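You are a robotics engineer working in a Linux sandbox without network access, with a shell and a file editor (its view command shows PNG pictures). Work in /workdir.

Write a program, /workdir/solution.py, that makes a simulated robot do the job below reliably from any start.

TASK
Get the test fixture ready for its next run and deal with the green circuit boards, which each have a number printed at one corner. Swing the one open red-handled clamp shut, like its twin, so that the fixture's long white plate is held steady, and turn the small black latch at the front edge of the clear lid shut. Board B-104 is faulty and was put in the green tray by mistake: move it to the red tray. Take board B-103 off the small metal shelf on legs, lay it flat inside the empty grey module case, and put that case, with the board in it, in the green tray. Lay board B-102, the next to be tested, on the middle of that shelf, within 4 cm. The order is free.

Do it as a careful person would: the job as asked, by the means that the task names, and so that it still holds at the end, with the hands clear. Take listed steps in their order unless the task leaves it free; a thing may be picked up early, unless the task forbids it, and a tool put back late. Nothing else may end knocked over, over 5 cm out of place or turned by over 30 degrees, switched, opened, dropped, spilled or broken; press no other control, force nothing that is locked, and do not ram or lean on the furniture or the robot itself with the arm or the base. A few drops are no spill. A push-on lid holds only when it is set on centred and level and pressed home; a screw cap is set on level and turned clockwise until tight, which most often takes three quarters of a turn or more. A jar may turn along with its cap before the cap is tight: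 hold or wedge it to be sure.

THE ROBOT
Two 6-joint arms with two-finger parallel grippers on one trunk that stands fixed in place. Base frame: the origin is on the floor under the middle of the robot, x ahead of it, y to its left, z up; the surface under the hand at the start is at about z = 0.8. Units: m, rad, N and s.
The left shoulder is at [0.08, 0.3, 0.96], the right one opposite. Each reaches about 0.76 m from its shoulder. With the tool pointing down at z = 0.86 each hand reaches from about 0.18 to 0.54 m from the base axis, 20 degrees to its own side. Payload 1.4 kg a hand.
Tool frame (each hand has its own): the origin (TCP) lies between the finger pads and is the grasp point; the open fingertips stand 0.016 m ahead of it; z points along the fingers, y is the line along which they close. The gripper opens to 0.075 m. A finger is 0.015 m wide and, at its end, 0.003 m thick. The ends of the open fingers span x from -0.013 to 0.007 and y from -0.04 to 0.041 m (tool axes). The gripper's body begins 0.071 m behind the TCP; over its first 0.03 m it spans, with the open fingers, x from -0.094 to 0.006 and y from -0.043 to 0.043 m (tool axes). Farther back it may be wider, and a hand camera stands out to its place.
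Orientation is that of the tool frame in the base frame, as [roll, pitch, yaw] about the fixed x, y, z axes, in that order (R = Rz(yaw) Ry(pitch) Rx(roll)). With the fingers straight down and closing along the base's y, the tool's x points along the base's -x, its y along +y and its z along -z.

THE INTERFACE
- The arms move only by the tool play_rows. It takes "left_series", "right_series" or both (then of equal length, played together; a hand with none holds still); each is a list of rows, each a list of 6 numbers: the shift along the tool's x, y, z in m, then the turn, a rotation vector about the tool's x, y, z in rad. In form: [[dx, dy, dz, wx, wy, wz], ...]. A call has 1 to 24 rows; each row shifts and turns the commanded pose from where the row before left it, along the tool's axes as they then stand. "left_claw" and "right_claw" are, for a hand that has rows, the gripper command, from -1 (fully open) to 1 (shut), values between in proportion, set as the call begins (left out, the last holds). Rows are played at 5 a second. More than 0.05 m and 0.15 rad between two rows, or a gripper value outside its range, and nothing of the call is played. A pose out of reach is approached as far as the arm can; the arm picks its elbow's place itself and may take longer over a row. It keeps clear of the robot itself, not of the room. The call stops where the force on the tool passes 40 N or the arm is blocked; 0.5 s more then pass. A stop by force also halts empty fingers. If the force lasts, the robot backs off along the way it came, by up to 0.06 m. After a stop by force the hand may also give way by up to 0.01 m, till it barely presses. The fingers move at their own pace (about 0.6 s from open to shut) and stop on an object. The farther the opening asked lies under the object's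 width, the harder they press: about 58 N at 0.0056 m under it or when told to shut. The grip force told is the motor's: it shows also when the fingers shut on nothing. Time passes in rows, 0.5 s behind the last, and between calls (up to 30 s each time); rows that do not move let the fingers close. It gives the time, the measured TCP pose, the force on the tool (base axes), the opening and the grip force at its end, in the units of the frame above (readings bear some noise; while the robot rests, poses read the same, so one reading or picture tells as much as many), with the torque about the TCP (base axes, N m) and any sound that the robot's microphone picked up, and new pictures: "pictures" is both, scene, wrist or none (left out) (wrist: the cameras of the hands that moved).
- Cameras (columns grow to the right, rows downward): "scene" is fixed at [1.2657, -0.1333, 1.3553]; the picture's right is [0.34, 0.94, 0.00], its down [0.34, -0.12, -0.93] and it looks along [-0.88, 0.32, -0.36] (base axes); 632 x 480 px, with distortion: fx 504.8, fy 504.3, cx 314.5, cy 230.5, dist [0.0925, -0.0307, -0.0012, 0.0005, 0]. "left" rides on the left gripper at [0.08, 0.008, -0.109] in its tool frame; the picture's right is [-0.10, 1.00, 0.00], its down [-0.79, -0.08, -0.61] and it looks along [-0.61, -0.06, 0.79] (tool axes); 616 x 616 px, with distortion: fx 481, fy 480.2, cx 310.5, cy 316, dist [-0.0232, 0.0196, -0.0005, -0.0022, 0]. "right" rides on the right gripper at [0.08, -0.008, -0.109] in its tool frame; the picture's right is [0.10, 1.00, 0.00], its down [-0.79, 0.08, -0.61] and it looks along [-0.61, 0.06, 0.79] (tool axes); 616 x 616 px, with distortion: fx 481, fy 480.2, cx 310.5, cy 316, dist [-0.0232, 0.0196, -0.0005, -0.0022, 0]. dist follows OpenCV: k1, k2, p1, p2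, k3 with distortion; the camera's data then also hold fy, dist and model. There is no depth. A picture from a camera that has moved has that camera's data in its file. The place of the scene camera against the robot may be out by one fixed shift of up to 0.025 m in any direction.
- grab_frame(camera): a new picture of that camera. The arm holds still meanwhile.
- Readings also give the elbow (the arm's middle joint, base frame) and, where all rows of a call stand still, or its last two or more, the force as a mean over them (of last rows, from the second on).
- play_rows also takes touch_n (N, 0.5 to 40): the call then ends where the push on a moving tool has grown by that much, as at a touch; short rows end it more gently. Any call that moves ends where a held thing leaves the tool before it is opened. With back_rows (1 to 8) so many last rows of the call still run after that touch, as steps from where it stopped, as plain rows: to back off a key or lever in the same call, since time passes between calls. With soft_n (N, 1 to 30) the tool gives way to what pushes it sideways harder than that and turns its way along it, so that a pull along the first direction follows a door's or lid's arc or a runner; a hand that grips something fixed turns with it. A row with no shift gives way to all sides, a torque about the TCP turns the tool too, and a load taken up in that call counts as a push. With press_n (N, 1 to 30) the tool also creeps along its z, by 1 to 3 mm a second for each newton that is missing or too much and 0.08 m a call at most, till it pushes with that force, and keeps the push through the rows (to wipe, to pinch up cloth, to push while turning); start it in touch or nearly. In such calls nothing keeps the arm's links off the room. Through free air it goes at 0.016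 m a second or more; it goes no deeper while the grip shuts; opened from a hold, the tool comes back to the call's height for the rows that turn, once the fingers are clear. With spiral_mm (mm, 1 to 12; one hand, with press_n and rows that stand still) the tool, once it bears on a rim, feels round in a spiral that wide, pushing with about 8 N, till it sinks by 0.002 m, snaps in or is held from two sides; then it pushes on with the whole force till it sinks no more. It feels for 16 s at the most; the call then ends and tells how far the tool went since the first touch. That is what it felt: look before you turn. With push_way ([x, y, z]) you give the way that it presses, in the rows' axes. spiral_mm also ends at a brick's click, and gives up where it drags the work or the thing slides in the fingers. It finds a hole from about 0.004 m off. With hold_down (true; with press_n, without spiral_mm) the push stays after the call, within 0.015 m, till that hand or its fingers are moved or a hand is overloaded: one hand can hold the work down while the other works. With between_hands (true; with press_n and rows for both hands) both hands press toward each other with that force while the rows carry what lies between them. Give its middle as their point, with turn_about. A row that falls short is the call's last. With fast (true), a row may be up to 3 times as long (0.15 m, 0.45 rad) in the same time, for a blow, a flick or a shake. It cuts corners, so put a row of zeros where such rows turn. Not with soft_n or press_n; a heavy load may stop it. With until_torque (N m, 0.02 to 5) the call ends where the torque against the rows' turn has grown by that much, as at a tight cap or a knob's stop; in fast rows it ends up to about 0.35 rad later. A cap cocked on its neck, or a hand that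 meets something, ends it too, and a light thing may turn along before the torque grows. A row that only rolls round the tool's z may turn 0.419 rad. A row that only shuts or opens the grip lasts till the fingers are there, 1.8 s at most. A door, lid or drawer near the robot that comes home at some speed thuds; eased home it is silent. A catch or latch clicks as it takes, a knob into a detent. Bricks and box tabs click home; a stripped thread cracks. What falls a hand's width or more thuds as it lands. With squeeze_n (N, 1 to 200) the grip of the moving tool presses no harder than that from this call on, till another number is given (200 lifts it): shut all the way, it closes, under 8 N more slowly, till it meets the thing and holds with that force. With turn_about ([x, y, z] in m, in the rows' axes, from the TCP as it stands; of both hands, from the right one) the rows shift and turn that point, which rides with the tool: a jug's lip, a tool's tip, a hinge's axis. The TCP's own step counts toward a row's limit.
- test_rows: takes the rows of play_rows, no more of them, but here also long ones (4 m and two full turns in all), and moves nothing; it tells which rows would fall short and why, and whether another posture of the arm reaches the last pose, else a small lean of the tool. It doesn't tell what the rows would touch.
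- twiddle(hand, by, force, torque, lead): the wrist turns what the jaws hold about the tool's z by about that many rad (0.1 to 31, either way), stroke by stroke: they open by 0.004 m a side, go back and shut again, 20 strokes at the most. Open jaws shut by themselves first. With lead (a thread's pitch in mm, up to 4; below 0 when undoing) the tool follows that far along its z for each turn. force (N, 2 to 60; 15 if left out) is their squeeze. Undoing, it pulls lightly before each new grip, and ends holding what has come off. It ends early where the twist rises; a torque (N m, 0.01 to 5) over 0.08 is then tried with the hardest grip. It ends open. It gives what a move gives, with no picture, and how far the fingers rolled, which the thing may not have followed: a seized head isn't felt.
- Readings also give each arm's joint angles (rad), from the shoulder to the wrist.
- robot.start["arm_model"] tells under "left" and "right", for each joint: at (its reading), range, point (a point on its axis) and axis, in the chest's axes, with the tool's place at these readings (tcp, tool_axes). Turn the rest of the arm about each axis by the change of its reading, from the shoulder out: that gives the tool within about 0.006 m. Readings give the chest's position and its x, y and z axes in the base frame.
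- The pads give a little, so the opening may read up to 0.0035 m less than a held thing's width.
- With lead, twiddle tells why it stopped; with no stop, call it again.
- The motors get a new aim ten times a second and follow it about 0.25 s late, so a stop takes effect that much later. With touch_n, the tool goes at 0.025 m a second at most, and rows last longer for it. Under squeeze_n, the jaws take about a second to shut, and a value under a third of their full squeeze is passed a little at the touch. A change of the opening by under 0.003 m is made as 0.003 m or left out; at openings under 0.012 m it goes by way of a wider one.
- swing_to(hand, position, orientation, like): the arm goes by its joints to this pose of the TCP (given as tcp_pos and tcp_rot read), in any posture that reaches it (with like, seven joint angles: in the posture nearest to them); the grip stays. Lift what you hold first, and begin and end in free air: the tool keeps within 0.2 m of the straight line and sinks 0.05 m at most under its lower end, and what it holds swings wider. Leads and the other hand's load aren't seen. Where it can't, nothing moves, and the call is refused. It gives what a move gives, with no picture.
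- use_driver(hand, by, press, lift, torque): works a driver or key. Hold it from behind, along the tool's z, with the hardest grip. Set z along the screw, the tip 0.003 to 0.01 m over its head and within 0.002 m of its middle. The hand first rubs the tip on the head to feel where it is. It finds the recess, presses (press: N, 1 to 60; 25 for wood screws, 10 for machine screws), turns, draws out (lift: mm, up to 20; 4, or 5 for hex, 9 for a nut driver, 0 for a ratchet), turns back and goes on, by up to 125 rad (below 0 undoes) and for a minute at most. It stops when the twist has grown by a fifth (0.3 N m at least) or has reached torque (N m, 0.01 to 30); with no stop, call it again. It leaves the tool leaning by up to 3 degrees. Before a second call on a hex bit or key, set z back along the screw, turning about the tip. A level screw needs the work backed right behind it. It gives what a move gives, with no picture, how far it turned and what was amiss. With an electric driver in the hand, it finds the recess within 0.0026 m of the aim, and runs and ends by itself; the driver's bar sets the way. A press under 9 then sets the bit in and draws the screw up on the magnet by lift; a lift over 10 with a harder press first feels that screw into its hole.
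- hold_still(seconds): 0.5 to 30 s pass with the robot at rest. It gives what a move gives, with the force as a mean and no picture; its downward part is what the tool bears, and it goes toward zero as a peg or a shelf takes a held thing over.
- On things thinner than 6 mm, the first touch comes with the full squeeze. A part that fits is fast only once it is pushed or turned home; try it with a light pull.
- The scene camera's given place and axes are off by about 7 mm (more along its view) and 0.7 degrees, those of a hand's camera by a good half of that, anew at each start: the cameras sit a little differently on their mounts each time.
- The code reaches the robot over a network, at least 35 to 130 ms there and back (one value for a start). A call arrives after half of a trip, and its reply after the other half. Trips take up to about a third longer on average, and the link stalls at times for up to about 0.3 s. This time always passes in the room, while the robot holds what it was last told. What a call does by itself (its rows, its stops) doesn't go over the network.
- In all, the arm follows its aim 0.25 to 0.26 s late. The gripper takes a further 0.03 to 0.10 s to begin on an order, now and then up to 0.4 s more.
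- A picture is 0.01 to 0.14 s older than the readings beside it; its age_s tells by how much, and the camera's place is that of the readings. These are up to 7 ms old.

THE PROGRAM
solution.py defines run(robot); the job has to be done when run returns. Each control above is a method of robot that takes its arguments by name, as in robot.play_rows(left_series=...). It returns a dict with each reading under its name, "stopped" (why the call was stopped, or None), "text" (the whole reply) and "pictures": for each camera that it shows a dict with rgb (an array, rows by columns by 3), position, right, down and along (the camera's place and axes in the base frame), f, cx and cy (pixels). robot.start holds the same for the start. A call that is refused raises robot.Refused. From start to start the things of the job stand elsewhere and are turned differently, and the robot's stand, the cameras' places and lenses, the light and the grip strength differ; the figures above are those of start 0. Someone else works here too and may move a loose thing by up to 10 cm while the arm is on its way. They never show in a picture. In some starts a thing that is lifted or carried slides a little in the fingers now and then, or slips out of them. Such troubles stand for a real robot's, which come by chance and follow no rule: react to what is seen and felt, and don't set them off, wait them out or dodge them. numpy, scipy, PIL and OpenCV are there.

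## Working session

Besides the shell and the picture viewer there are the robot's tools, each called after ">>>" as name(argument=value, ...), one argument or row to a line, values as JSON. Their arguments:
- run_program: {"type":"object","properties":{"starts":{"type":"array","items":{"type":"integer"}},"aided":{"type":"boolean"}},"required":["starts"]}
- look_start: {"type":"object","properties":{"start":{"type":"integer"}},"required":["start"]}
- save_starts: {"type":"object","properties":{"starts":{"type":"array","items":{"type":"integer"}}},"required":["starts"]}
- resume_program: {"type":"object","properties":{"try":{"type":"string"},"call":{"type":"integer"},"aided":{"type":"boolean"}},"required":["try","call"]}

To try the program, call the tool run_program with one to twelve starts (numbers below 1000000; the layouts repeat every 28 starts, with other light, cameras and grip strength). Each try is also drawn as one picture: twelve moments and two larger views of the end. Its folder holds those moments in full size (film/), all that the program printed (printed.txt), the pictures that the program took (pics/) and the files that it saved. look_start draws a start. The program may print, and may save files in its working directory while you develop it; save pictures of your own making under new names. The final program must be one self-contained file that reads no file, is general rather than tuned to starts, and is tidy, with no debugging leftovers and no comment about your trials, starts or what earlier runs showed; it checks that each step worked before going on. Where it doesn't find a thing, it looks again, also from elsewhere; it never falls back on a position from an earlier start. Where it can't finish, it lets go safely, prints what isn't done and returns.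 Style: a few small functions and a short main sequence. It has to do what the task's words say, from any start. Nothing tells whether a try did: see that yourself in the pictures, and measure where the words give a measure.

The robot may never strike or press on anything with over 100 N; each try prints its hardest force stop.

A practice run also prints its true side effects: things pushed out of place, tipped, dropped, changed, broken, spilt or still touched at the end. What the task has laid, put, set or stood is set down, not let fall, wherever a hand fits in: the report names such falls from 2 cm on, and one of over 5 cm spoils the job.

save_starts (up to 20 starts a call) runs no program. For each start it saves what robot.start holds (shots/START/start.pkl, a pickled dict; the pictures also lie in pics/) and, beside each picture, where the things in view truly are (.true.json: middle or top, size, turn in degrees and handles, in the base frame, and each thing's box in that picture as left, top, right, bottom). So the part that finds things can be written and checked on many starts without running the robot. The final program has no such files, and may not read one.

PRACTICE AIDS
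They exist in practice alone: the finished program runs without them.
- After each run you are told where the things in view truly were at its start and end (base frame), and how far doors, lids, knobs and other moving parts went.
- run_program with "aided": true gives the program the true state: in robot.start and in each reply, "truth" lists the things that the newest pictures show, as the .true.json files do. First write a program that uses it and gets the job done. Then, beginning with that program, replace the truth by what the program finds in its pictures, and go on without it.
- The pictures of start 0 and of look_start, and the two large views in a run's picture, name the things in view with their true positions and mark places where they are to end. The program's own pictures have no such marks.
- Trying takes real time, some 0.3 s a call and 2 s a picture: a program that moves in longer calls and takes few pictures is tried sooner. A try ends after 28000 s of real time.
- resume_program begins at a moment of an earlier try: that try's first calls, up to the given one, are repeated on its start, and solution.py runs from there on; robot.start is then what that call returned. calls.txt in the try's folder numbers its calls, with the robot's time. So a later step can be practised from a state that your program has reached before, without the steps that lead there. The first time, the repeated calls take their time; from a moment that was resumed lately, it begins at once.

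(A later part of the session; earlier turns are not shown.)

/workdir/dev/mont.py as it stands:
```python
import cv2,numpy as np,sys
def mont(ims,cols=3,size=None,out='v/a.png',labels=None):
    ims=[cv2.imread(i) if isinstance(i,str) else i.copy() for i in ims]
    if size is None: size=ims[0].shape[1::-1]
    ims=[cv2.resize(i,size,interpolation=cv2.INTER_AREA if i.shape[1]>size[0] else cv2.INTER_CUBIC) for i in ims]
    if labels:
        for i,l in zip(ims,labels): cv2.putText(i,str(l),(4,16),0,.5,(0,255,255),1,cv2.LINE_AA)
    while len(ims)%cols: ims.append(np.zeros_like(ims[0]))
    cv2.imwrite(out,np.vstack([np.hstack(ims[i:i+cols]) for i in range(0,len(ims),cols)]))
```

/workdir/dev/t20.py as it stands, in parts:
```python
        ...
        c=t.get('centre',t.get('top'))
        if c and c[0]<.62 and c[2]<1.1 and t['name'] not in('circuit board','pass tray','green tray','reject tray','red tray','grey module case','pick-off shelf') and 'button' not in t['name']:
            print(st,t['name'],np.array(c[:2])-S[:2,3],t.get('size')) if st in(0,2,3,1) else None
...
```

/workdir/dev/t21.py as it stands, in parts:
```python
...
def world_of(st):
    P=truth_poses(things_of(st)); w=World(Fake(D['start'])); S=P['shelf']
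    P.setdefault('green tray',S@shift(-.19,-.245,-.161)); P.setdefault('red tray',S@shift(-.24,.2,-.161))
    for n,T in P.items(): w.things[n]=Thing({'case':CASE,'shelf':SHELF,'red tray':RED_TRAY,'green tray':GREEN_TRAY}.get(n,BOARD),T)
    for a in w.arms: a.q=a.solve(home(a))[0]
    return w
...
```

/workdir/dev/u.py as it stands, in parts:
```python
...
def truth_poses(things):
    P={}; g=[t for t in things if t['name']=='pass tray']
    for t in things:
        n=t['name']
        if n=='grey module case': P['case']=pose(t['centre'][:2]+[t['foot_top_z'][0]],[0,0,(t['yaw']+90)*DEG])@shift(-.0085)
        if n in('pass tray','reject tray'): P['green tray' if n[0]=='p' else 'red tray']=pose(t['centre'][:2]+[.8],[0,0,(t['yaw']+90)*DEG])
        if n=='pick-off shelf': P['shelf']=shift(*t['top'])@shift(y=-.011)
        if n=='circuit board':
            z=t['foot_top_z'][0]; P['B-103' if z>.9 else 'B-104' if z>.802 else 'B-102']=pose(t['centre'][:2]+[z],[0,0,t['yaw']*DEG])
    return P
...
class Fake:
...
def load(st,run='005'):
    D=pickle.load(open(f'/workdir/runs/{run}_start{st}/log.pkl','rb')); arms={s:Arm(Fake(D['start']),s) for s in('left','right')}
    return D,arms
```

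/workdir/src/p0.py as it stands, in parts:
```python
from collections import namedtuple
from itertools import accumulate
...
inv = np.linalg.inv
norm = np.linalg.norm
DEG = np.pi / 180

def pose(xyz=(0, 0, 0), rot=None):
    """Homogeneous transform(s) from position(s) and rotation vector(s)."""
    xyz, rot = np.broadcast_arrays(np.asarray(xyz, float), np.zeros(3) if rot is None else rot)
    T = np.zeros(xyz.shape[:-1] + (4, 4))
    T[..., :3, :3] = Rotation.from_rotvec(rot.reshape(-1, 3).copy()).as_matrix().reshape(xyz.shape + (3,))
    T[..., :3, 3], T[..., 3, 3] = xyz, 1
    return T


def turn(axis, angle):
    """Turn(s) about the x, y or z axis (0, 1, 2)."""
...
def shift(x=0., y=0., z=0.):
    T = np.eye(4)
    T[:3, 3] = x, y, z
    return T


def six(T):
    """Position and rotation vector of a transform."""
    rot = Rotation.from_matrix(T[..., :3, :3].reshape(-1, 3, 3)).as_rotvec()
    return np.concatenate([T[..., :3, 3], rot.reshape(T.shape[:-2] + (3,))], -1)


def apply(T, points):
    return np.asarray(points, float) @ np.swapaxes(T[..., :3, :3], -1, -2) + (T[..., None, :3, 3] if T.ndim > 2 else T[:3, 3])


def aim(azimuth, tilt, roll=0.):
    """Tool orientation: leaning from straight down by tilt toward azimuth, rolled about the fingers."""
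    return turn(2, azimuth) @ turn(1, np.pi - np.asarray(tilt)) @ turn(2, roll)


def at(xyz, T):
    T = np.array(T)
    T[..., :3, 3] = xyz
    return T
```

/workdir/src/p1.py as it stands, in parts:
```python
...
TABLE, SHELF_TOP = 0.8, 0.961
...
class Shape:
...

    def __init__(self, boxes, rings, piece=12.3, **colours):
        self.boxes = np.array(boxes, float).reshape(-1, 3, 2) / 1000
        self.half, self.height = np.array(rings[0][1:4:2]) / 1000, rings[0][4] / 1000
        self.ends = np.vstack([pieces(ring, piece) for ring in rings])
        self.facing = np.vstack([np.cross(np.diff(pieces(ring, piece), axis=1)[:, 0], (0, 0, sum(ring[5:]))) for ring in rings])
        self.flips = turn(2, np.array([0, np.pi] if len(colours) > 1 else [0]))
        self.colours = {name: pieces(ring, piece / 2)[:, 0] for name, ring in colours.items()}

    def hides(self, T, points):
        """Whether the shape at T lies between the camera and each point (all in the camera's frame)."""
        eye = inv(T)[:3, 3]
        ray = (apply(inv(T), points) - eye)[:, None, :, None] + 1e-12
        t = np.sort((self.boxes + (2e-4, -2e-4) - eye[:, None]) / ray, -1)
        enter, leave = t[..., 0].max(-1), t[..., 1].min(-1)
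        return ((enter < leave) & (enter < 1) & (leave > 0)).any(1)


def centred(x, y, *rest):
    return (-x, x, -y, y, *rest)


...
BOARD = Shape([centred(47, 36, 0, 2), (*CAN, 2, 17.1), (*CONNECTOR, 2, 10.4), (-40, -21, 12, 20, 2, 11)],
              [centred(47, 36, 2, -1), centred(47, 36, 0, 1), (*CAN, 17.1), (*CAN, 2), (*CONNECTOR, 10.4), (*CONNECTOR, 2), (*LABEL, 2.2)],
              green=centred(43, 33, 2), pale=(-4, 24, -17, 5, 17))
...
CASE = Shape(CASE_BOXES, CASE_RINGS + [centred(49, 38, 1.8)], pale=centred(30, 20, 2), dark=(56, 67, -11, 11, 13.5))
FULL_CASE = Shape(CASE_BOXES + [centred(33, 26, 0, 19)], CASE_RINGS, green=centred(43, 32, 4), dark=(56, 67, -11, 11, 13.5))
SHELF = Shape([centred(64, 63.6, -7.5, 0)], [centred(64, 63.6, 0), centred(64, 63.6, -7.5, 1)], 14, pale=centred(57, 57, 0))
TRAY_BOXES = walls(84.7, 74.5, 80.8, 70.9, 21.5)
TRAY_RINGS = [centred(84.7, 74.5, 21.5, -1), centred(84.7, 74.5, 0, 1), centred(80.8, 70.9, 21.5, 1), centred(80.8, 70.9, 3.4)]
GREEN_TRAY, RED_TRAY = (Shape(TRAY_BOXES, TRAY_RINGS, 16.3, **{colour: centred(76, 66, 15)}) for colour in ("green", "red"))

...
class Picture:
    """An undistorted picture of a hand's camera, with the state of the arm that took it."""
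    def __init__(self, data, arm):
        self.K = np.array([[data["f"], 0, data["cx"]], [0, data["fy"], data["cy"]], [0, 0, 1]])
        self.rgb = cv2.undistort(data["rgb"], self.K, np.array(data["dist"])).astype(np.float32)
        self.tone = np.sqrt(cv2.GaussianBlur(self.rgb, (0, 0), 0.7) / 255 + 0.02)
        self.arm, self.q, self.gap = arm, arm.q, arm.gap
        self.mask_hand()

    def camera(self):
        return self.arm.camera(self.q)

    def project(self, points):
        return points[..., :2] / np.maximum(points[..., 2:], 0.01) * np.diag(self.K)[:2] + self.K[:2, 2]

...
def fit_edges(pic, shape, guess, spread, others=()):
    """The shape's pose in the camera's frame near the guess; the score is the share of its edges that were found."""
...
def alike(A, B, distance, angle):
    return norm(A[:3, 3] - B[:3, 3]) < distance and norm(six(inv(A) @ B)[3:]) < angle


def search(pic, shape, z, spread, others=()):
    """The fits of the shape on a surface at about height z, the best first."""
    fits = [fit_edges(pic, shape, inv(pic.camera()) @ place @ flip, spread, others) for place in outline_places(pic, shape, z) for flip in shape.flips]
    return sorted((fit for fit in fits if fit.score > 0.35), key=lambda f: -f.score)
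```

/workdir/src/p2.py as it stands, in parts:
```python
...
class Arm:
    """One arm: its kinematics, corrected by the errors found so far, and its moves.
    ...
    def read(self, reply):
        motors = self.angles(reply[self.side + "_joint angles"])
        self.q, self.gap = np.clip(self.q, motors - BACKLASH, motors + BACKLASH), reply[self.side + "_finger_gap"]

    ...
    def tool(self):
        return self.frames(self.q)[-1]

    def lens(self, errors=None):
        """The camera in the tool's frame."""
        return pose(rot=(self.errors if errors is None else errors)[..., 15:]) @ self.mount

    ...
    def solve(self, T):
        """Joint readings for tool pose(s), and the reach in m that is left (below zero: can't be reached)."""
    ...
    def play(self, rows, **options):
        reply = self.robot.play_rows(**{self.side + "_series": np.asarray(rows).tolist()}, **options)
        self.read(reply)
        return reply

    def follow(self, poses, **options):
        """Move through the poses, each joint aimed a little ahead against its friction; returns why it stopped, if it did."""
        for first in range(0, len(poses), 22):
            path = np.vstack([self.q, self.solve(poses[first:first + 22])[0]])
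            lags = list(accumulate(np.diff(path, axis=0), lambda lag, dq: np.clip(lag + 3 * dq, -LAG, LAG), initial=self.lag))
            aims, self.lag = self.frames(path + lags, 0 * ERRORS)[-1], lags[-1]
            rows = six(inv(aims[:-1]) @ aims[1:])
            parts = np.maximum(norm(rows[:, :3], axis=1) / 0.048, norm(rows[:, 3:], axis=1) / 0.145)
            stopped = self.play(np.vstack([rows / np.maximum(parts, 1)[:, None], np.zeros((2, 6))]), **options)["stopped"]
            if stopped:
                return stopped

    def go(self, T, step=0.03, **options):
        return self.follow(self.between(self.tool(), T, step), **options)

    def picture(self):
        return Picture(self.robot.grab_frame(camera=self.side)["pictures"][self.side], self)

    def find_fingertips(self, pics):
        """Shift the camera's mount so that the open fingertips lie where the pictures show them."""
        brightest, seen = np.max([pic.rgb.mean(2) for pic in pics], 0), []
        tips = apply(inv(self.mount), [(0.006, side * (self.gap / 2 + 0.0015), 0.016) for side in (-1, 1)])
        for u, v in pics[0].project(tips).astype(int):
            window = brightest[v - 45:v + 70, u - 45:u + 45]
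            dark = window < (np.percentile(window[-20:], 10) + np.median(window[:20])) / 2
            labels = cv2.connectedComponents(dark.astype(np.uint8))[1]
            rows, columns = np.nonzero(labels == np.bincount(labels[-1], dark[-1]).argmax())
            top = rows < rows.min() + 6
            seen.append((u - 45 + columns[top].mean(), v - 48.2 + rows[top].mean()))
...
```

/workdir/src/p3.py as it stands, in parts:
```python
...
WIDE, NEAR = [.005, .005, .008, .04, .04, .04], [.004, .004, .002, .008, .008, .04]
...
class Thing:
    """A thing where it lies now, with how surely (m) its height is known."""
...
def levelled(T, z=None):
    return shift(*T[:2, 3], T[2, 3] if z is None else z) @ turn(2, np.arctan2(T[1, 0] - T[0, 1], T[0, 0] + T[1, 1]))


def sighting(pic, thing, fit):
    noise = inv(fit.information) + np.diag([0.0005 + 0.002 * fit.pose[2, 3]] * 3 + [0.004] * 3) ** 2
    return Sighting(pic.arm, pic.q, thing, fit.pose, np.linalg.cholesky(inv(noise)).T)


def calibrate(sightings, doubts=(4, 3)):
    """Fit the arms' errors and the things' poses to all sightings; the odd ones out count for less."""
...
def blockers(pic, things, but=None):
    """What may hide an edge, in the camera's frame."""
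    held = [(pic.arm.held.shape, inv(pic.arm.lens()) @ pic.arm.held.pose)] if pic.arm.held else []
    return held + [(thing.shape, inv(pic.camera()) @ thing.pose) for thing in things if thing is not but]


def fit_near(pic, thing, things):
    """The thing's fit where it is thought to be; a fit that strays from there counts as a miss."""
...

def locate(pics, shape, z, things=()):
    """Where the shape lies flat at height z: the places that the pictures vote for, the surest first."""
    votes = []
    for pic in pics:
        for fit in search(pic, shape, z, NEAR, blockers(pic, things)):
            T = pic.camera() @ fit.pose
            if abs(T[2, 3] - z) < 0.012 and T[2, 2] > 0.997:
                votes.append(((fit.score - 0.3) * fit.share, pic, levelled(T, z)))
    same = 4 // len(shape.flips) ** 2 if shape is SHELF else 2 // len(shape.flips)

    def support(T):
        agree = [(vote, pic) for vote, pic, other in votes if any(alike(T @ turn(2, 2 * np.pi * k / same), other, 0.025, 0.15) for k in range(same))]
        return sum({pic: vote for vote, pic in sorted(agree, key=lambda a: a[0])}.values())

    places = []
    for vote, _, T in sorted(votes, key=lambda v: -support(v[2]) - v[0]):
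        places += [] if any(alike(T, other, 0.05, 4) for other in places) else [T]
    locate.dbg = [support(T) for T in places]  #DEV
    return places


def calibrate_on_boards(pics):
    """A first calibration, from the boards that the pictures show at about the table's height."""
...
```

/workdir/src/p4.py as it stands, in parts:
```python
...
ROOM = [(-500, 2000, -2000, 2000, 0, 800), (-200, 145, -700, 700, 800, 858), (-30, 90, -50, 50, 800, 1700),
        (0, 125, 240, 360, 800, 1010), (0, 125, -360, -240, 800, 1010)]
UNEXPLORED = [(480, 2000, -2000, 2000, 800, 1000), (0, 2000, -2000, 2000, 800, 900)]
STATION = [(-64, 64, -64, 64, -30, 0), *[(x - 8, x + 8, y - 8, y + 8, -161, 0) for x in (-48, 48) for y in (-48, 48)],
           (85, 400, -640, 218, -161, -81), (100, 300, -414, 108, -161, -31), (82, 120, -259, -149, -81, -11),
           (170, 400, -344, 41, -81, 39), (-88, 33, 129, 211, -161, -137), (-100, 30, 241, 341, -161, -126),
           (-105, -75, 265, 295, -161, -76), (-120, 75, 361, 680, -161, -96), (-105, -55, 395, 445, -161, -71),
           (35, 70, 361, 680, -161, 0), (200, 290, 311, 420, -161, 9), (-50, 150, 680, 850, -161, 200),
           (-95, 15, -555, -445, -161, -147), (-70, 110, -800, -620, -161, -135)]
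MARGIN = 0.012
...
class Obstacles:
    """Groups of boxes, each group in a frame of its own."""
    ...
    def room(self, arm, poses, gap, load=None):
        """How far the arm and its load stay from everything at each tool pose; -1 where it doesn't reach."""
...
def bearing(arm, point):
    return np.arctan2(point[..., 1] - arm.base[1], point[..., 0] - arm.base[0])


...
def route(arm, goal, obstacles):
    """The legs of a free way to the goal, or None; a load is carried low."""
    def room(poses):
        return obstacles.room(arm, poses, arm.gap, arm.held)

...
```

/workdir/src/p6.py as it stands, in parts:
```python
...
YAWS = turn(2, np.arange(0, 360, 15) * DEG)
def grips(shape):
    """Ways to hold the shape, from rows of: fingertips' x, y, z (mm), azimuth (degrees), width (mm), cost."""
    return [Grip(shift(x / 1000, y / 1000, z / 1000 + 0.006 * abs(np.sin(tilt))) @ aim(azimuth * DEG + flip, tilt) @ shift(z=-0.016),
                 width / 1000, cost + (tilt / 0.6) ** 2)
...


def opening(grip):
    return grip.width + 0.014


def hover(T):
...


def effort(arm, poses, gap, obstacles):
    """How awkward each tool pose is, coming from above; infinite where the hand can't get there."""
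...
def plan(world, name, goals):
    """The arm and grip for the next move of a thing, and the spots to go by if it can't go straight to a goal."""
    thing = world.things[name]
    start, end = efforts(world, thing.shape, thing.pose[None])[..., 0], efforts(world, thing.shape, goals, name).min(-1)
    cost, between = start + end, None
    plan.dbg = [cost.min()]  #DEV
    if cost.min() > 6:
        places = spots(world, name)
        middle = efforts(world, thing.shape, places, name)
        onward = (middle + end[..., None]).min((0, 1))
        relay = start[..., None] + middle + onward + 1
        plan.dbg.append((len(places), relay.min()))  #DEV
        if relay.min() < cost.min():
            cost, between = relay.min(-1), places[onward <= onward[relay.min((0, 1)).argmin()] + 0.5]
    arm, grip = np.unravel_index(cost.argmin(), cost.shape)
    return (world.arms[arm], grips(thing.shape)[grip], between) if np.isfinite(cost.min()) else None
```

```bash
cd /workdir; cat > src/p5.py <<'EOF'
from p4 import *

SURVEY = [(-15, .16, 1.02, 12), (20, .16, 1.02, 12), (55, .16, 1.02, 12), (55, .2, 1.07, 21), (25, .2, 1.07, 21),
          (-5, .2, 1.07, 21), (0, .22, 1.12, 31), (35, .22, 1.12, 31), (30, .35, 1.18, 40), (0, .35, 1.18, 40)]
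IN_HAND = [.003, .003, .002, .05, .05, .03]
TRAY_FLOOR, CASE_FLOOR = shift(z=0.0034), shift(z=0.0018)


class Trouble(Exception):
    """A step didn't work out; it may be tried again."""


def polar(arm, inward, r, z, tilt):
    azimuth = -np.sign(arm.base[1]) * inward * DEG
    return at((arm.base[0] + r * np.cos(azimuth), arm.base[1] + r * np.sin(azimuth), z), aim(azimuth, tilt * DEG))


def home(arm):
    return polar(arm, -35, 0.2, 1.03, 15)


def best_view(arm, point, distance, obstacles, aside=0.):
    """The cost of the best tool pose that has the point in clear sight, and that pose; a load stays level."""
    turns = turn(2, np.arange(-180, 180, 15) * DEG)[:, None] @ (arm.tool() if arm.held else aim(0, np.arange(0, 61, 10) * DEG))
    far, ray = np.array([0.85, 1, 1.2, 1.45]), np.array([0, -0.42 if arm.held else -0.28, 1])
    poses = (at(point, turns)[..., None, :, :] @ pose(-apply(arm.lens(), np.outer(far * distance, ray))))
    sight = (poses @ arm.lens())[..., :3, 3] - point
    swing = (np.arctan2(-poses[..., 0, 1], poses[..., 1, 1]) - bearing(arm, point) - aside + np.pi) % (2 * np.pi) - np.pi
    cost = 3 * abs(far - 1) + 0.5 * swing ** 2 + 3 * (1 - sight[..., 2] / norm(sight, axis=-1))
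    clear = obstacles.distance(point + sight[..., None, :] * np.linspace(0.3, 1, 8)[:, None]).min(-1) > 0.025
    cost[~clear | (obstacles.room(arm, poses, arm.gap, arm.held) < 2 * MARGIN) | (arm.solve(poses)[1] < 0.005)] = np.inf
    return cost.min(), poses.reshape(-1, 4, 4)[cost.argmin()]


class World:
    """What is known of the things around the robot, and the arms that move among them."""

    def __init__(self, robot):
        self.arms, self.things = [Arm(robot, side) for side in ("left", "right")], {}
        self.sightings, self.seen, self.busy = [], {}, self.arms

    def obstacles(self, arm, without=None):
        """All that the arm must keep clear of, while the other arm is at home."""
        other, = (other for other in self.arms if other is not arm)
        station = (self.things["shelf"].pose, STATION) if "shelf" in self.things else (np.eye(4), UNEXPLORED)
        parked = pose(other.base, (0, 0, bearing(other, home(other)[:3, 3]))), [(-130, 290, -70, 70, 40, 400)]
        return Obstacles([(frame, np.divide(boxes, 1000)) for frame, boxes in ((np.eye(4), ROOM), station, parked)]
                         + [(thing.pose, thing.shape.boxes) for name, thing in self.things.items() if name != without])

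    def travel(self, arm, goal):
        """Send the other arm home, then take this one to the goal."""
        for mover, target in [(other, home(other)) for other in self.busy if other is not arm] + [(arm, goal)]:
            legs = route(mover, target, self.obstacles(mover))
            if legs is None:
                raise Trouble("no free way")
            for leg in legs:
                mover.go(leg)
        self.busy = [arm]

    def survey(self):
        """Find the things of the job, in a round of pictures by both hands."""
        pics = []
        for arm in self.arms:
            arm.open_to(0.075)
            for view in SURVEY:
                self.travel(arm, polar(arm, *view))
                pics.append(arm.picture())
            arm.find_fingertips(pics[-len(SURVEY):])
        sightings = calibrate_on_boards(pics)
        for arm in self.arms[::-1] if sightings else ():
            board = Counter(s.thing for s in sightings).most_common(1)[0][0]
            for aside in (0, -0.7, 0.7)[:max(0, 6 - sum(s.arm is arm for s in sightings))]:
                cost, view = best_view(arm, board.pose[:3, 3], 0.3, self.obstacles(arm), aside)
                if np.isfinite(cost):
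                    self.travel(arm, view)
                    pics.append(arm.picture())
        self.sightings = calibrate_on_boards(pics)
        for name, shape, z in (("shelf", SHELF, SHELF_TOP), ("green tray", GREEN_TRAY, TABLE), ("red tray", RED_TRAY, TABLE), ("case", CASE, TABLE)):
            places = locate([pic for pic in pics if z == TABLE or pic.camera()[2, 3] > z + 0.1], shape, z)
            if not places:
                raise Trouble(f"the {name} was not found")
            self.things[name] = Thing(shape, places[0])
        self.things["shelf"].pose = max(self.things["shelf"].pose @ turn(2, np.arange(4) * np.pi / 2), key=lambda T: T[0, 0])
        self.things["B-104"] = Thing(BOARD, self.things["green tray"].pose @ TRAY_FLOOR)
        self.things["B-103"] = Thing(BOARD, self.things["shelf"].pose)
        loose = [s.thing for s in self.sightings if norm(s.thing.pose[:3, 3] - self.things["B-104"].pose[:3, 3]) > 0.1]
        if not loose:
            raise Trouble("B-102 was not found")
        self.things["B-102"] = Thing(BOARD, levelled(min(loose, key=lambda board: norm(board.pose[:2, 3])).pose, TABLE))

    def look(self, arm, wanted=None):
        """Take a picture and learn from it; the wanted thing is also sought away from its last place."""
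        pic, things = arm.picture(), list(self.things.values())
        if arm.held:
            fit = fit_edges(pic, arm.held.shape, inv(arm.lens()) @ arm.held.pose, IN_HAND)
            note("held", fit)  #DEV
            arm.held.seen = fit.score > 0.35
            if arm.held.seen:
                arm.held.pose = arm.lens() @ fit.pose
        fits = {name: fit_near(pic, thing, things) for name, thing in self.things.items()}
        if wanted:
            fits[wanted] = max([fits[wanted], *fits_around(pic, self.things[wanted], things)], key=lambda fit: fit.score * fit.share ** 0.3)
        fits = {name: fit for name, fit in fits.items() if fit.score > 0.4 and fit.share > 0.25}
        self.sightings += [sighting(pic, self.things[name], fit) for name, fit in fits.items()
                           if alike(pic.camera() @ fit.pose, self.things[name].pose, 0.02, 0.1)]
        calibrate(self.sightings, (10, 4, 3))
        self.seen = {name: levelled(pic.camera() @ fit.pose) for name, fit in fits.items()}
        for name, where in self.seen.items():
            if name == wanted and not alike(where, self.things[name].pose, 0.003, 0.03):
                self.things[name] = Thing(self.things[name].shape, where, 0.003)
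                self.sightings.append(sighting(pic, self.things[name], fits[name]))
        report(self, pic, fits, wanted)  #DEV
        return self.seen.get(wanted)

    def find(self, name):
        """Get a good look at a thing, at its last place and then round about it."""
        thing = self.things[name]
        for step, (x, y) in enumerate([(0, 0), (0, 0), (-.08, 0), (.08, 0), (0, -.1), (0, .1)]):
            point, distance = thing.pose[:3, 3] + (x, y, 0), 0.19 + 1.5 * thing.shape.half[0]
            views = {arm: best_view(arm, point, distance, self.obstacles(arm), 0.6 * (step == 1))
                     for arm in [arm for arm in self.arms if arm.held] or self.arms}
            arm = min(views, key=lambda arm: views[arm][0] - 0.3 * (arm in self.busy))
            if np.isfinite(views[arm][0]):
                self.travel(arm, views[arm][1])
                if self.look(arm, name) is not None:
                    return self.seen[name]
        raise Trouble(f"{name} was not found")
EOF
python3 - <<'EOF'
import re
p='/workdir/src/p3.py'; s=open(p).read()
s=s.replace('''def locate(pics''','''def fits_around(pic, thing, things):
    """Fits of the thing's shape within a hand's length of its last place, where none of its kind is known to lie."""
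    def own(where):
        distance = {other: norm(other.pose[:3, 3] - where[:3, 3]) for other in things if other.shape is thing.shape}
        return min(distance, key=distance.get) is thing and distance[thing] < 0.16 and abs(where[2, 3] - thing.height) < 0.012

    fits = search(pic, thing.shape, thing.height, WIDE, blockers(pic, things, thing))
    return [fit for fit in fits if own(pic.camera() @ fit.pose)]


def locate(pics''')
s=s.replace('''    same = 4 // len(shape.flips) ** 2 if shape is SHELF else 2 // len(shape.flips)
''','')
s=s.replace("any(alike(T @ turn(2, 2 * np.pi * k / same), other, 0.025, 0.15) for k in range(same))","alike(shape.nearest_twin(other, T), T, 0.025, 0.15)")
s=s.replace('''    return [fit for fit in fits if own(''','''    fits = [fit._replace(pose=thing.shape.nearest_twin(fit.pose, inv(pic.camera()) @ thing.pose)) for fit in fits]
    return [fit for fit in fits if own(''')
s=s.replace('''    for pic in pics:
        for fit in search(pic, BOARD, TABLE, WIDE):''','''    for pic in pics:
        pic.boards = search(pic, BOARD, TABLE, WIDE) if pic.boards is None else pic.boards
        for fit in pic.boards:''')
open(p,'w').write(s)
p='/workdir/src/p1.py'; s=open(p).read()
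s=s.replace("def __init__(self, boxes, rings, piece=12.3, **colours):","def __init__(self, boxes, rings, piece=12.3, symmetry=1, **colours):")
s=s.replace("        self.flips = turn(2, np.array([0, np.pi] if len(colours) > 1 else [0]))\n","        self.flips, self.twins = turn(2, np.array([0, np.pi] if symmetry == 1 else [0])), turn(2, 2 * np.pi * np.arange(symmetry) / symmetry)\n")
s=s.replace('''    def hides(self''','''    def nearest_twin(self, T, other):
        """Of the poses that look just like T, the one that is turned most like the other."""
        return max(T @ self.twins, key=lambda twin: twin[:3, 0] @ other[:3, 0])

    def hides(self''')
s=s.replace("14, pale=centred(57, 57, 0))","14, 4, pale=centred(57, 57, 0))").replace("TRAY_RINGS, 16.3, **","TRAY_RINGS, 16.3, 2, **")
s=s.replace("self.arm, self.q, self.gap = arm, arm.q, arm.gap","self.arm, self.q, self.gap, self.boards = arm, arm.q, arm.gap, None")
open(p,'w').write(s)
p='/workdir/src/p0.py'; s=open(p).read()
s=s.replace("from collections import namedtuple","from collections import Counter, namedtuple")
s=s.replace('''def pose(xyz''','''class Trouble(Exception):
    """A step didn't work out; it may be tried again."""


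def pose(xyz''',1)
open(p,'w').write(s)
p='/workdir/src/p5.py'; s=open(p).read()
s=s.replace('''class Trouble(Exception):
    """A step didn't work out; it may be tried again."""


''','')
s=s.replace("max(self.things[\"shelf\"].pose @ turn(2, np.arange(4) * np.pi / 2), key=lambda T: T[0, 0])","SHELF.nearest_twin(self.things[\"shelf\"].pose, np.eye(4))")
open(p,'w').write(s)
p='/workdir/src/p2.py'; s=open(p).read()
s=s.replace('''against its friction; returns why it stopped, if it did."""''','''against its friction."""''')
s=s.replace('''            if stopped:
                return stopped
''','''            if stopped:
                raise Trouble(stopped)
''')
s=s.replace('''        return self.follow(self.between(self.tool(), T, step), **options)
''','''        self.follow(self.between(self.tool(), T, step), **options)

    def settle(self, T, tolerance=0.001):
        """Go slowly to T, and correct for what friction leaves."""
        for _ in range(4):
            self.go(T, 0.006)
            note("settle", (self.tool() - T)[:3, 3] * 1000, six(inv(T) @ self.tool())[3:] / DEG)  #DEV
            if alike(self.tool(), T, tolerance, 0.015):
                break

    def open_to(self, gap):
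        """Open or shut the fingers; a gap of zero grips."""
        if abs(gap - self.gap) > 0.002:
            self.play(np.zeros((5, 6)), **{self.side + "_claw": float(np.clip(1 - gap / 0.0375, -1, 1))})
''')
open(p,'w').write(s)
p='/workdir/src/p6.py'; s=open(p).read()
s=s.replace("relay = start[..., None] + middle + onward + 1","carry = sum(norm(places[:, :3, 3] - T[:3, 3], axis=1) for T in (thing.pose, goals[0]))\n        relay = start[..., None] + middle + onward + 0.5 + 1.5 * carry")
s=s.replace("cost, between = relay.min(-1), places[onward <= onward[relay.min((0, 1)).argmin()] + 0.5]","cost, between = relay.min(-1), places[relay.min((0, 1)) < relay.min() + 0.3]")
s=s.replace('''    arm, grip = np.unravel_index(cost.argmin(), cost.shape)
    return (world.arms[arm], grips(thing.shape)[grip], between) if np.isfinite(cost.min()) else None
''','''    if np.isinf(cost.min()):
        raise Trouble(f"no grip on {name} leads to its goal")
    arm, grip = np.unravel_index(cost.argmin(), cost.shape)
    return world.arms[arm], grips(thing.shape)[grip], between


def lift(arm):
    start = arm.tool()
    arm.follow(np.concatenate([arm.between(start, shift(z=0.02) @ start, 0.007), arm.between(shift(z=0.02) @ start, hover(start), 0.01)]))


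def pick(world, arm, name, grip):
    """Take a thing up, from where a last look shows it."""
    arm.open_to(opening(grip))
    world.travel(arm, hover(world.things[name].pose @ grip.pose))
    where = world.look(arm, name)
    if where is None or not alike(hover(where @ grip.pose), arm.tool(), 0.02, 0.2):
        raise Trouble(f"{name} is no longer where it was")
    arm.settle(shift(z=0.02) @ where @ grip.pose, 0.002)
    arm.settle(where @ grip.pose, 0.0015)
    arm.open_to(0)
    note("gripped", arm.gap * 1000, grip.width * 1000)  #DEV
    if not -0.0045 < arm.gap - grip.width < 0.002:
        arm.open_to(opening(grip))
        lift(arm)
        raise Trouble(f"the grip on {name} missed")
    arm.held = Thing(world.things.pop(name).shape, inv(arm.tool()) @ where)
    lift(arm)
    world.look(arm)


def easiest(world, arm, goals, gap):
    """The index of the goal for the held thing that the hand gets to best."""
    cost = effort(arm, goals @ inv(arm.held.pose), gap, world.obstacles(arm))
    if np.isinf(cost.min()):
        raise Trouble("the goal is out of reach with this grip")
    return (cost + 0.1 * norm(arm.solve(goals @ inv(arm.held.pose))[0] - arm.q, axis=1)).argmin()


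def release(world, arm, name, gap):
    world.things[name] = Thing(arm.held.shape, levelled(arm.tool() @ arm.held.pose), 0.003)
    arm.held = None
    arm.open_to(gap)
    lift(arm)


def place(world, arm, name, support, places, gap):
    """Set the held thing down at one of the places, which are given in its support's frame."""
    def frame():
        return world.seen.get(support, world.things[support].pose) if support else np.eye(4)

    for _ in range(3):
        world.seen = {}
        goal = places[easiest(world, arm, frame() @ places, gap)]
        world.travel(arm, hover(frame() @ goal @ inv(arm.held.pose)))
        if world.look(arm, support) is None and support in ("case", "red tray", "green tray"):
            world.find(support)
        if alike(hover(frame() @ goal @ inv(arm.held.pose)), arm.tool(), 0.02, 0.2):
            break
    arm.settle(shift(z=0.02) @ frame() @ goal @ inv(arm.held.pose), 0.002)
    for _ in range(3 if support == "case" else 0):
        world.look(arm, support)
        above = shift(z=0.018) @ frame() @ goal @ inv(arm.held.pose)
        if alike(at(above[:3, 3] * (1, 1, 0) + arm.tool()[:3, 3] * (0, 0, 1), above), arm.tool(), 0.0008, 0.015):
            break
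        arm.settle(above, 0.0007)
    arm.settle(frame() @ goal @ inv(arm.held.pose), 0.002)
    world.look(arm, support)
    release(world, arm, name, gap)
    world.look(arm, name)


def rests(world, name, support, places, tolerance):
    offsets = np.array([six(inv(world.things[support].pose @ place) @ world.things[name].pose) for place in places])
    return ((norm(offsets[:, :2], axis=1) < tolerance) & (abs(offsets[:, 2]) < 0.004) & (abs(offsets[:, 5]) < 0.2)).any()


def bring(world, name, support, places, tolerance):
    """Bring a thing to one of the places in its support's frame, unless it is there."""
    for _ in range(7):
        try:
            for wanted in (support, name):
                if wanted not in world.seen:
                    world.find(wanted)
            if rests(world, name, support, places, tolerance):
                return True
            arm, grip, between = plan(world, name, world.things[support].pose @ places)
            note("PLAN", name, arm.side, grip.width, np.arccos(-grip.pose[2, 2]) / DEG, between is not None, plan.dbg)  #DEV
            pick(world, arm, name, grip)
            place(world, arm, name, *((support, places) if between is None else (None, between)), opening(grip))
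        except Trouble as trouble:
            print(f"{name}: {trouble}")
            world.seen = {}
            if any(arm.held for arm in world.arms):
                return False
    return False
''')
open(p,'w').write(s)
EOF
cat > dev/log.py <<'EOF'
import pickle, time
LOG = []
np.set_printoptions(precision=1, suppress=True, linewidth=200)
LAST = {}


def note(*a):
    a = [f"{x.score:.2f}/{x.share:.2f}" if isinstance(x, Fit) else f"{x:.3g}" if isinstance(x, float) else x for x in a]
    print(f"[{LAST.get('n', 0)}]", *a)


def true_poses():
    tr = LAST.get('truth') or []
    tr = tr['things'] if isinstance(tr, dict) else tr
    out = []
    for t in tr:
        n = t['name']
        if n == 'circuit board' and 'yaw' in t: out.append((BOARD, pose(t['centre'][:2] + [t['foot_top_z'][0]], [0, 0, t['yaw'] * DEG]), t['tilt']))
        if n == 'grey module case' and 'yaw' in t: out.append((CASE, pose(t['centre'][:2] + [t['foot_top_z'][0]], [0, 0, (t['yaw'] + 90) * DEG]) @ shift(-.0085), t['tilt']))
        if n in ('pass tray', 'reject tray'): out.append((GREEN_TRAY if n[0] == 'p' else RED_TRAY, pose(t['centre'][:2] + [.8], [0, 0, (t['yaw'] + 90) * DEG]), 0))
        if n == 'pick-off shelf': out.append((SHELF, shift(*t['top']) @ shift(y=-.011), 0))
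    return out


def versus(shape, T):
    c = [(norm(P[:3, 3] - T[:3, 3]), shape.nearest_twin(P, T), tilt) for s, P, tilt in true_poses() if s is shape or (s is CASE and shape is FULL_CASE)]
    if not c: return ''
    d, P, tilt = min(c, key=lambda c: c[0])
    return f"{(T - P)[:3, 3] * 1000}{six(inv(P) @ levelled(T))[5] / DEG:.1f}" + (f" tilt{tilt}" if tilt else '')


def report(world, pic, fits, wanted):
    arm = pic.arm
    line = [f"{n} {f.score:.2f}/{f.share:.2f}{versus(world.things[n].shape, world.seen[n])}" for n, f in fits.items()]
    if arm.held:
        T = arm.tool() @ arm.held.pose
        line.append(f"HELD tilt {np.arccos(min(T[2, 2], 1)) / DEG:.1f} {versus(arm.held.shape, T)}")
    note(f"look#{len(LOG) - 1}", arm.side[0], wanted, '|', ' | '.join(line))
    LOG[-1].update(wanted=wanted, errors=arm.errors, mount=arm.mount, q=arm.q, gap=arm.gap, held=arm.held and (SHAPES.index(arm.held.shape), arm.held.pose),
                   things={n: (SHAPES.index(t.shape), t.pose) for n, t in world.things.items()}, fits={n: tuple(f) for n, f in fits.items()})


SHAPES = [BOARD, CASE, FULL_CASE, SHELF, GREEN_TRAY, RED_TRAY]
_picture = Arm.picture


def picture(self):
    pic = _picture(self)
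    LOG[-1].update(errors=self.errors, mount=self.mount, q=self.q, gap=self.gap)
    return pic


Arm.picture = picture


class Spy:
    def __init__(s, robot): s.robot, s.start, s.Refused = robot, robot.start, robot.Refused

    def __getattr__(s, name):
        def call(**k):
            r = getattr(s.robot, name)(**k); LAST['n'] = LAST.get('n', 0) + 1
            if name == 'grab_frame':
                LAST['truth'] = r.get('truth'); d = dict(r['pictures'][k['camera']]); d['rgb'] = cv2.imencode('.png', d['rgb'])[1]
                LOG.append(dict(side=k['camera'], data=d, truth=r.get('truth'), call=LAST['n']))
            else: LAST['reply'] = r
            if r.get('stopped'): note('STOPPED', r['text'][:400])
            return r
        return call


_run = run


def run(robot):
    t0 = time.time()
    try: _run(Spy(robot))
    finally:
        note('real', time.time() - t0, 'sim', LAST.get('reply', {}).get('time'))
        pickle.dump(dict(log=LOG, start=dict(robot.start)), open('log.pkl', 'wb'))
EOF
cat > src/p8.py <<'EOF'
from p6 import *


def run(robot):
    world = World(robot)
    world.survey()
    note({n: t.pose[:3, 3] * 1000 for n, t in world.things.items()})  #DEV
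    print(bring(world, "B-104", "red tray", TRAY_FLOOR @ YAWS, 0.03))
    print(bring(world, "B-103", "case", CASE_FLOOR @ YAWS[::12], 0.005))
    del world.things["B-103"]
    world.things["case"].shape = FULL_CASE
    print(bring(world, "case", "green tray", TRAY_FLOOR @ YAWS[[0, 1, 2, 10, 11, 12, 13, 14, 22, 23]] @ shift(-0.006), 0.025))
    print(bring(world, "B-102", "shelf", YAWS, 0.02))
    world.travel(world.busy[0], home(world.busy[0]))
EOF
python3 build.py log
```

```text
1002 lines
```

>>> run_program(
  starts=[4],
  aided=true,
)

```text
start 4: the program ran to its end; ended at 152 s after 96 calls; force stops 0; side effects: board is still touched; picture: runs/006_start4/film.png
truly, at the start (base frame, m): console-side clamp lever middle [0.78, 0.391, 0.932], turned to 58.0 degrees (shut 0.0, open 58.0); lid latch middle [0.677, -0.066, 0.936], turned to 90.0 degrees (shut 0.0, open 90.0); circuit board middle [0.4, -0.03, 0.813], turned 90.0 degrees; red tray top [0.339, 0.386, 0.803], turned -81.0 degrees; circuit board middle [0.619, 0.189, 0.97], turned -99.0 degrees; grey module case middle [0.404, 0.174, 0.807], turned -89.0 degrees; green tray top [0.4, -0.03, 0.803], turned 90.0 degrees; circuit board middle [0.242, 0.151, 0.809], turned 51.0 degrees; pick-off shelf top [0.59, 0.226, 0.961], turned 90.0 degrees; reject tray middle [0.339, 0.386, 0.811], turned -81.0 degrees; grey case cover middle [0.55, -0.285, 0.806], turned 94.0 degrees; electronics module middle [0.562, 0.385, 0.81], turned 93.0 degrees; module cover middle [0.57, 0.385, 0.818], turned 93.0 degrees; programming plug middle [0.5, 0.495, 0.847], turned 90.0 degrees; programming lead middle [0.622, 0.423, 0.813]; flash button middle [0.502, 0.548, 0.835], slid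 to -0.0 (shut 0.0, open 0.004)
truly, at the end (base frame, m): console-side clamp lever middle [0.78, 0.391, 0.932], turned to 58.0 degrees (shut 0.0, open 58.0); lid latch middle [0.677, -0.066, 0.936], turned to 90.0 degrees (shut 0.0, open 90.0); circuit board middle [0.229, 0.414, 0.999], turned 125.0 degrees; circuit board middle [0.619, 0.189, 0.97], turned -99.0 degrees; grey module case middle [0.404, 0.174, 0.807], turned -89.0 degrees; green tray top [0.4, -0.03, 0.803], turned 90.0 degrees; circuit board middle [0.242, 0.151, 0.809], turned 51.0 degrees; pick-off shelf top [0.59, 0.226, 0.961], turned 90.0 degrees; reject tray middle [0.339, 0.386, 0.811], turned -81.0 degrees; programming plug middle [0.5, 0.495, 0.847], turned 90.0 degrees; flash button middle [0.502, 0.548, 0.835], slid to -0.0 (shut 0.0, open 0.004); emergency stop button middle [0.51, 0.635, 0.886], slid to 0.0 (shut 0.0, open 0.008); module cover middle [0.57, 0.385, 0.818], turned 93.0 degrees; electronics module middle [0.562, 0.385, 0.81], turned 93.0 degrees; grey case cover middle [0.55, -0.285, 0.806], turned 94.0 degrees; board tray middle [0.57, -0.545, 0.811], turned 90.0 degrees
truly, parts that move: console-side clamp lever turns from 0 (shut) to 58 (open) degrees: 58 at the start, 58 to 58 on the way, 58 at the end; lid latch turns from 0 (shut) to 90 (open) degrees: 90 at the start, 90 to 90 on the way, 90 at the end; flash button slides from 0 (shut) to 4 (open) mm: -0 at the start, -0 to -0 on the way, -0 at the end; emergency stop button slides from 0 (shut) to 8 (open) mm: 0 at the start, 0 to 0 on the way, 0 at the end; console-side clamp arm turns from 0 (shut) to 90 (open) degrees: 88 at the start, 88 to 88 on the way, 88 at the end; reset button slides from 0 (shut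) to 4 (open) mm: -0 at the start, -0 to -0 on the way, -0 at the end; sprung pressure fingers slides from 0 (shut) to 3 (open) mm: 1.4 at the start, 1.4 to 1.4 on the way, 1.4 at the end; acrylic fixture lid turns from 0 (shut) to 72 (open) degrees: -0 at the start, -0 to -0 on the way, -0 at the end
k#21 l B-104 | green tray 0.56/0.40[-5.8 -7.4  0.7]0.1 | B-104 0.66/0.62[-5.1 -7.2  0.7]-0.4
[47] PLAN B-104 left 0.0458 10 False [np.float64(1.4867257810890786)]
[50] look#22 l B-104 | B-104 0.67/0.53[-4.2 -6.6  1. ]-0.2
[51] settle [-1.3 -1.2  0.4] [ 0.1 -0.2  0.1]
[52] settle [0.3 0.6 0.7] [ 0.2 -0.3  0. ]
[53] gripped 45.2 45.8
[55] held 0.75/0.33
[55] look#23 l None | HELD tilt 2.1 [-4.8 -7.8  5.6]0.2 tilt2
[58] held 0.31/0.37
[58] look#24 l red tray | HELD tilt 3.2 [ 2.7 -5.  18.8]0.3 tilt3
[60] held 0.35/0.36
[60] look#25 l red tray | HELD tilt 8.8 [-1.9 -3.9 16.2]1.4 tilt4
[62] held 0.41/0.36
[62] look#26 l red tray | HELD tilt 12.0 [ 1.4 -4.9 11.4]1.4 tilt4
[64] held 0.65/0.38
[64] look#27 l red tray | case 0.52/0.28[ 1.4 -1.9 -0.8]0.0 | HELD tilt 4.9 [ 2.5 -3.4  7.8]-0.1 tilt4
[66] held 0.67/0.38
[66] look#28 l red tray | HELD tilt 4.0 [ 3.4 -6.9  6.3]-0.6 tilt4
[68] held 0.60/0.39
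[68] look#29 l red tray | HELD tilt 3.8 [ 2.  -5.9  6.9]-0.1 tilt4
[70] held 0.68/0.38
[70] look#30 l red tray | HELD tilt 3.9 [ 4.2 -4.8  7.4]-0.1 tilt4
B-104: red tray was not found
False
[72] held 0.58/0.38
[72] look#31 l case | HELD tilt 3.9 [ 0.3 -7.4  5.9]-0.5 tilt5
[74] held 0.63/0.38
[74] look#32 l case | case 0.58/0.28[-2.3 -5.9 -0.4]-0.2 | HELD tilt 3.6 [ 0.4 -6.9  5.1]-0.5 tilt4
B-103: B-103 was not found
False
[76] held 0.00/0.39
[76] look#33 l green tray | HELD tilt 3.9 [-3.5 -7.3  3.6]-0.4 tilt4
[78] held 0.60/0.38
[78] look#34 l green tray | HELD tilt 3.9 [-3.6 -6.6  4.6]-0.4 tilt4
[80] held 0.00/0.39
[80] look#35 l green tray | green tray 0.57/0.28[-3.8 -4.4 -2.8]0.4 | HELD tilt 3.6 [-2.6 -5.8  4.8]-0.5 tilt4
[82] held 0.58/0.38
[82] look#36 l case | HELD tilt 3.8 [ 0.1 -7.1  5.6]-0.0 tilt4
[84] held 0.66/0.38
[84] look#37 l case | HELD tilt 4.2 [ 0.3 -7.   5.7]-0.4 tilt4
[86] held 0.65/0.38
[86] look#38 l case | B-102 0.86/0.29[-1.6 -4.6  0.8]-0.1 | HELD tilt 3.7 [-0.6 -6.1  4.8]-0.6 tilt4
[88] held 0.62/0.38
[88] look#39 l case | HELD tilt 4.1 [-0.7 -7.8  4.8]-0.5 tilt4
[90] held 0.00/0.38
[90] look#40 l case | HELD tilt 3.6 [-2.7 -7.8  4.8]-0.5 tilt3
[92] held 0.62/0.39
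[92] look#41 l case | case 0.53/0.45[-2.  -6.5  0.2]-1.9 | HELD tilt 4.0 [ 1.2 -6.9  5.1]-0.9 tilt4
[92] PLAN case left 0.0032 10 False [np.float64(1.8685854268581543)]
[95] held 0.00/0.39
[95] look#42 l case | B-102 0.71/0.36[-2.1 -5.   0.3]0.4 | HELD tilt 0.5 [-0.6 -5.6  2.1]-0.5 tilt1
case: case is no longer where it was
False
B-102: shelf was not found
False
[96] real 111 sim 152
```

```bash
cd /workdir; cat > dev/show.py <<'EOF'
"""show.py run idx... : pictures of a run with the model drawn in"""
from u import *
from p5 import *
SHAPES=[BOARD,CASE,FULL_CASE,SHELF,GREEN_TRAY,RED_TRAY]
def getlog(run):
    return pickle.load(open(glob.glob(f'/workdir/runs/{run}*/log.pkl')[0],'rb'))
def restore(D,i):
    l=D['log'][i]; a=Arm(Fake(D['start']),l['side']); a.errors,a.mount,a.q,a.gap=l['errors'],l['mount'],l['q'],l['gap']
    if l.get('held'): a.held=Thing(SHAPES[l['held'][0]],l['held'][1])
    d=dict(l['data']); d['rgb']=cv2.imdecode(d['rgb'],1)
    return Picture(d,a),{n:Thing(SHAPES[s],T) for n,(s,T) in l.get('things',{}).items()},l
def wire(im,pic,shape,T,col):
    if T[2,3]<.03: return
    for a,b in pic.project(apply(T,shape.ends.reshape(-1,3))).reshape(-1,2,2):
        if abs(a).max()<2000 and abs(b).max()<2000: cv2.line(im,tuple((a*16).astype(int)),tuple(((a+(b-a)*.4)*16).astype(int)),col,1,cv2.LINE_AA,4)
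if __name__=='__main__':
    D=getlog(sys.argv[1]); ims=[]; raw='raw' in sys.argv; idx=[int(i) for i in sys.argv[2:] if i!='raw']
    for i in idx:
        pic,things,l=restore(D,i); im=pic.rgb[...,::-1].astype(np.uint8).copy()
        if not raw:
            for n,t in things.items(): wire(im,pic,t.shape,inv(pic.camera())@t.pose,(0,255,0) if n in l['fits'] else (0,128,255))
            if pic.arm.held: wire(im,pic,pic.arm.held.shape,inv(pic.arm.lens())@pic.arm.held.pose,(255,0,255))
        ims.append(im[:440])
    mont(ims,min(3,len(ims)),labels=idx)
EOF
./py dev/show.py 006 22 23 24 25 27 28; head -5 runs/006_start4/printed.txt
```

```text
[42] {'shelf': array([583. , 201.8, 961. ]), 'green tray': array([390.4, -37.9, 800. ]), 'red tray': array([323.8, 381.5, 800. ]), 'case': array([393.6, 171. , 800. ]), 'B-104': array([390.4, -37.9, 803.4]), 'B-103': array([583. , 201.8, 961. ]), 'B-102': array([238.8, 148.9, 800. ])}
[45] look#20 l red tray | red tray 0.51/0.47[ 1.1 -3.9 -5.4]-0.4 | case 0.48/0.32[-1.8 -2.2  0.6]0.3
[47] look#21 l B-104 | green tray 0.56/0.40[-5.8 -7.4  0.7]0.1 | B-104 0.66/0.62[-5.1 -7.2  0.7]-0.4
[47] PLAN B-104 left 0.0458 10 False [np.float64(1.4867257810890786)]
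[50] look#22 l B-104 | B-104 0.67/0.53[-4.2 -6.6  1. ]-0.2
```

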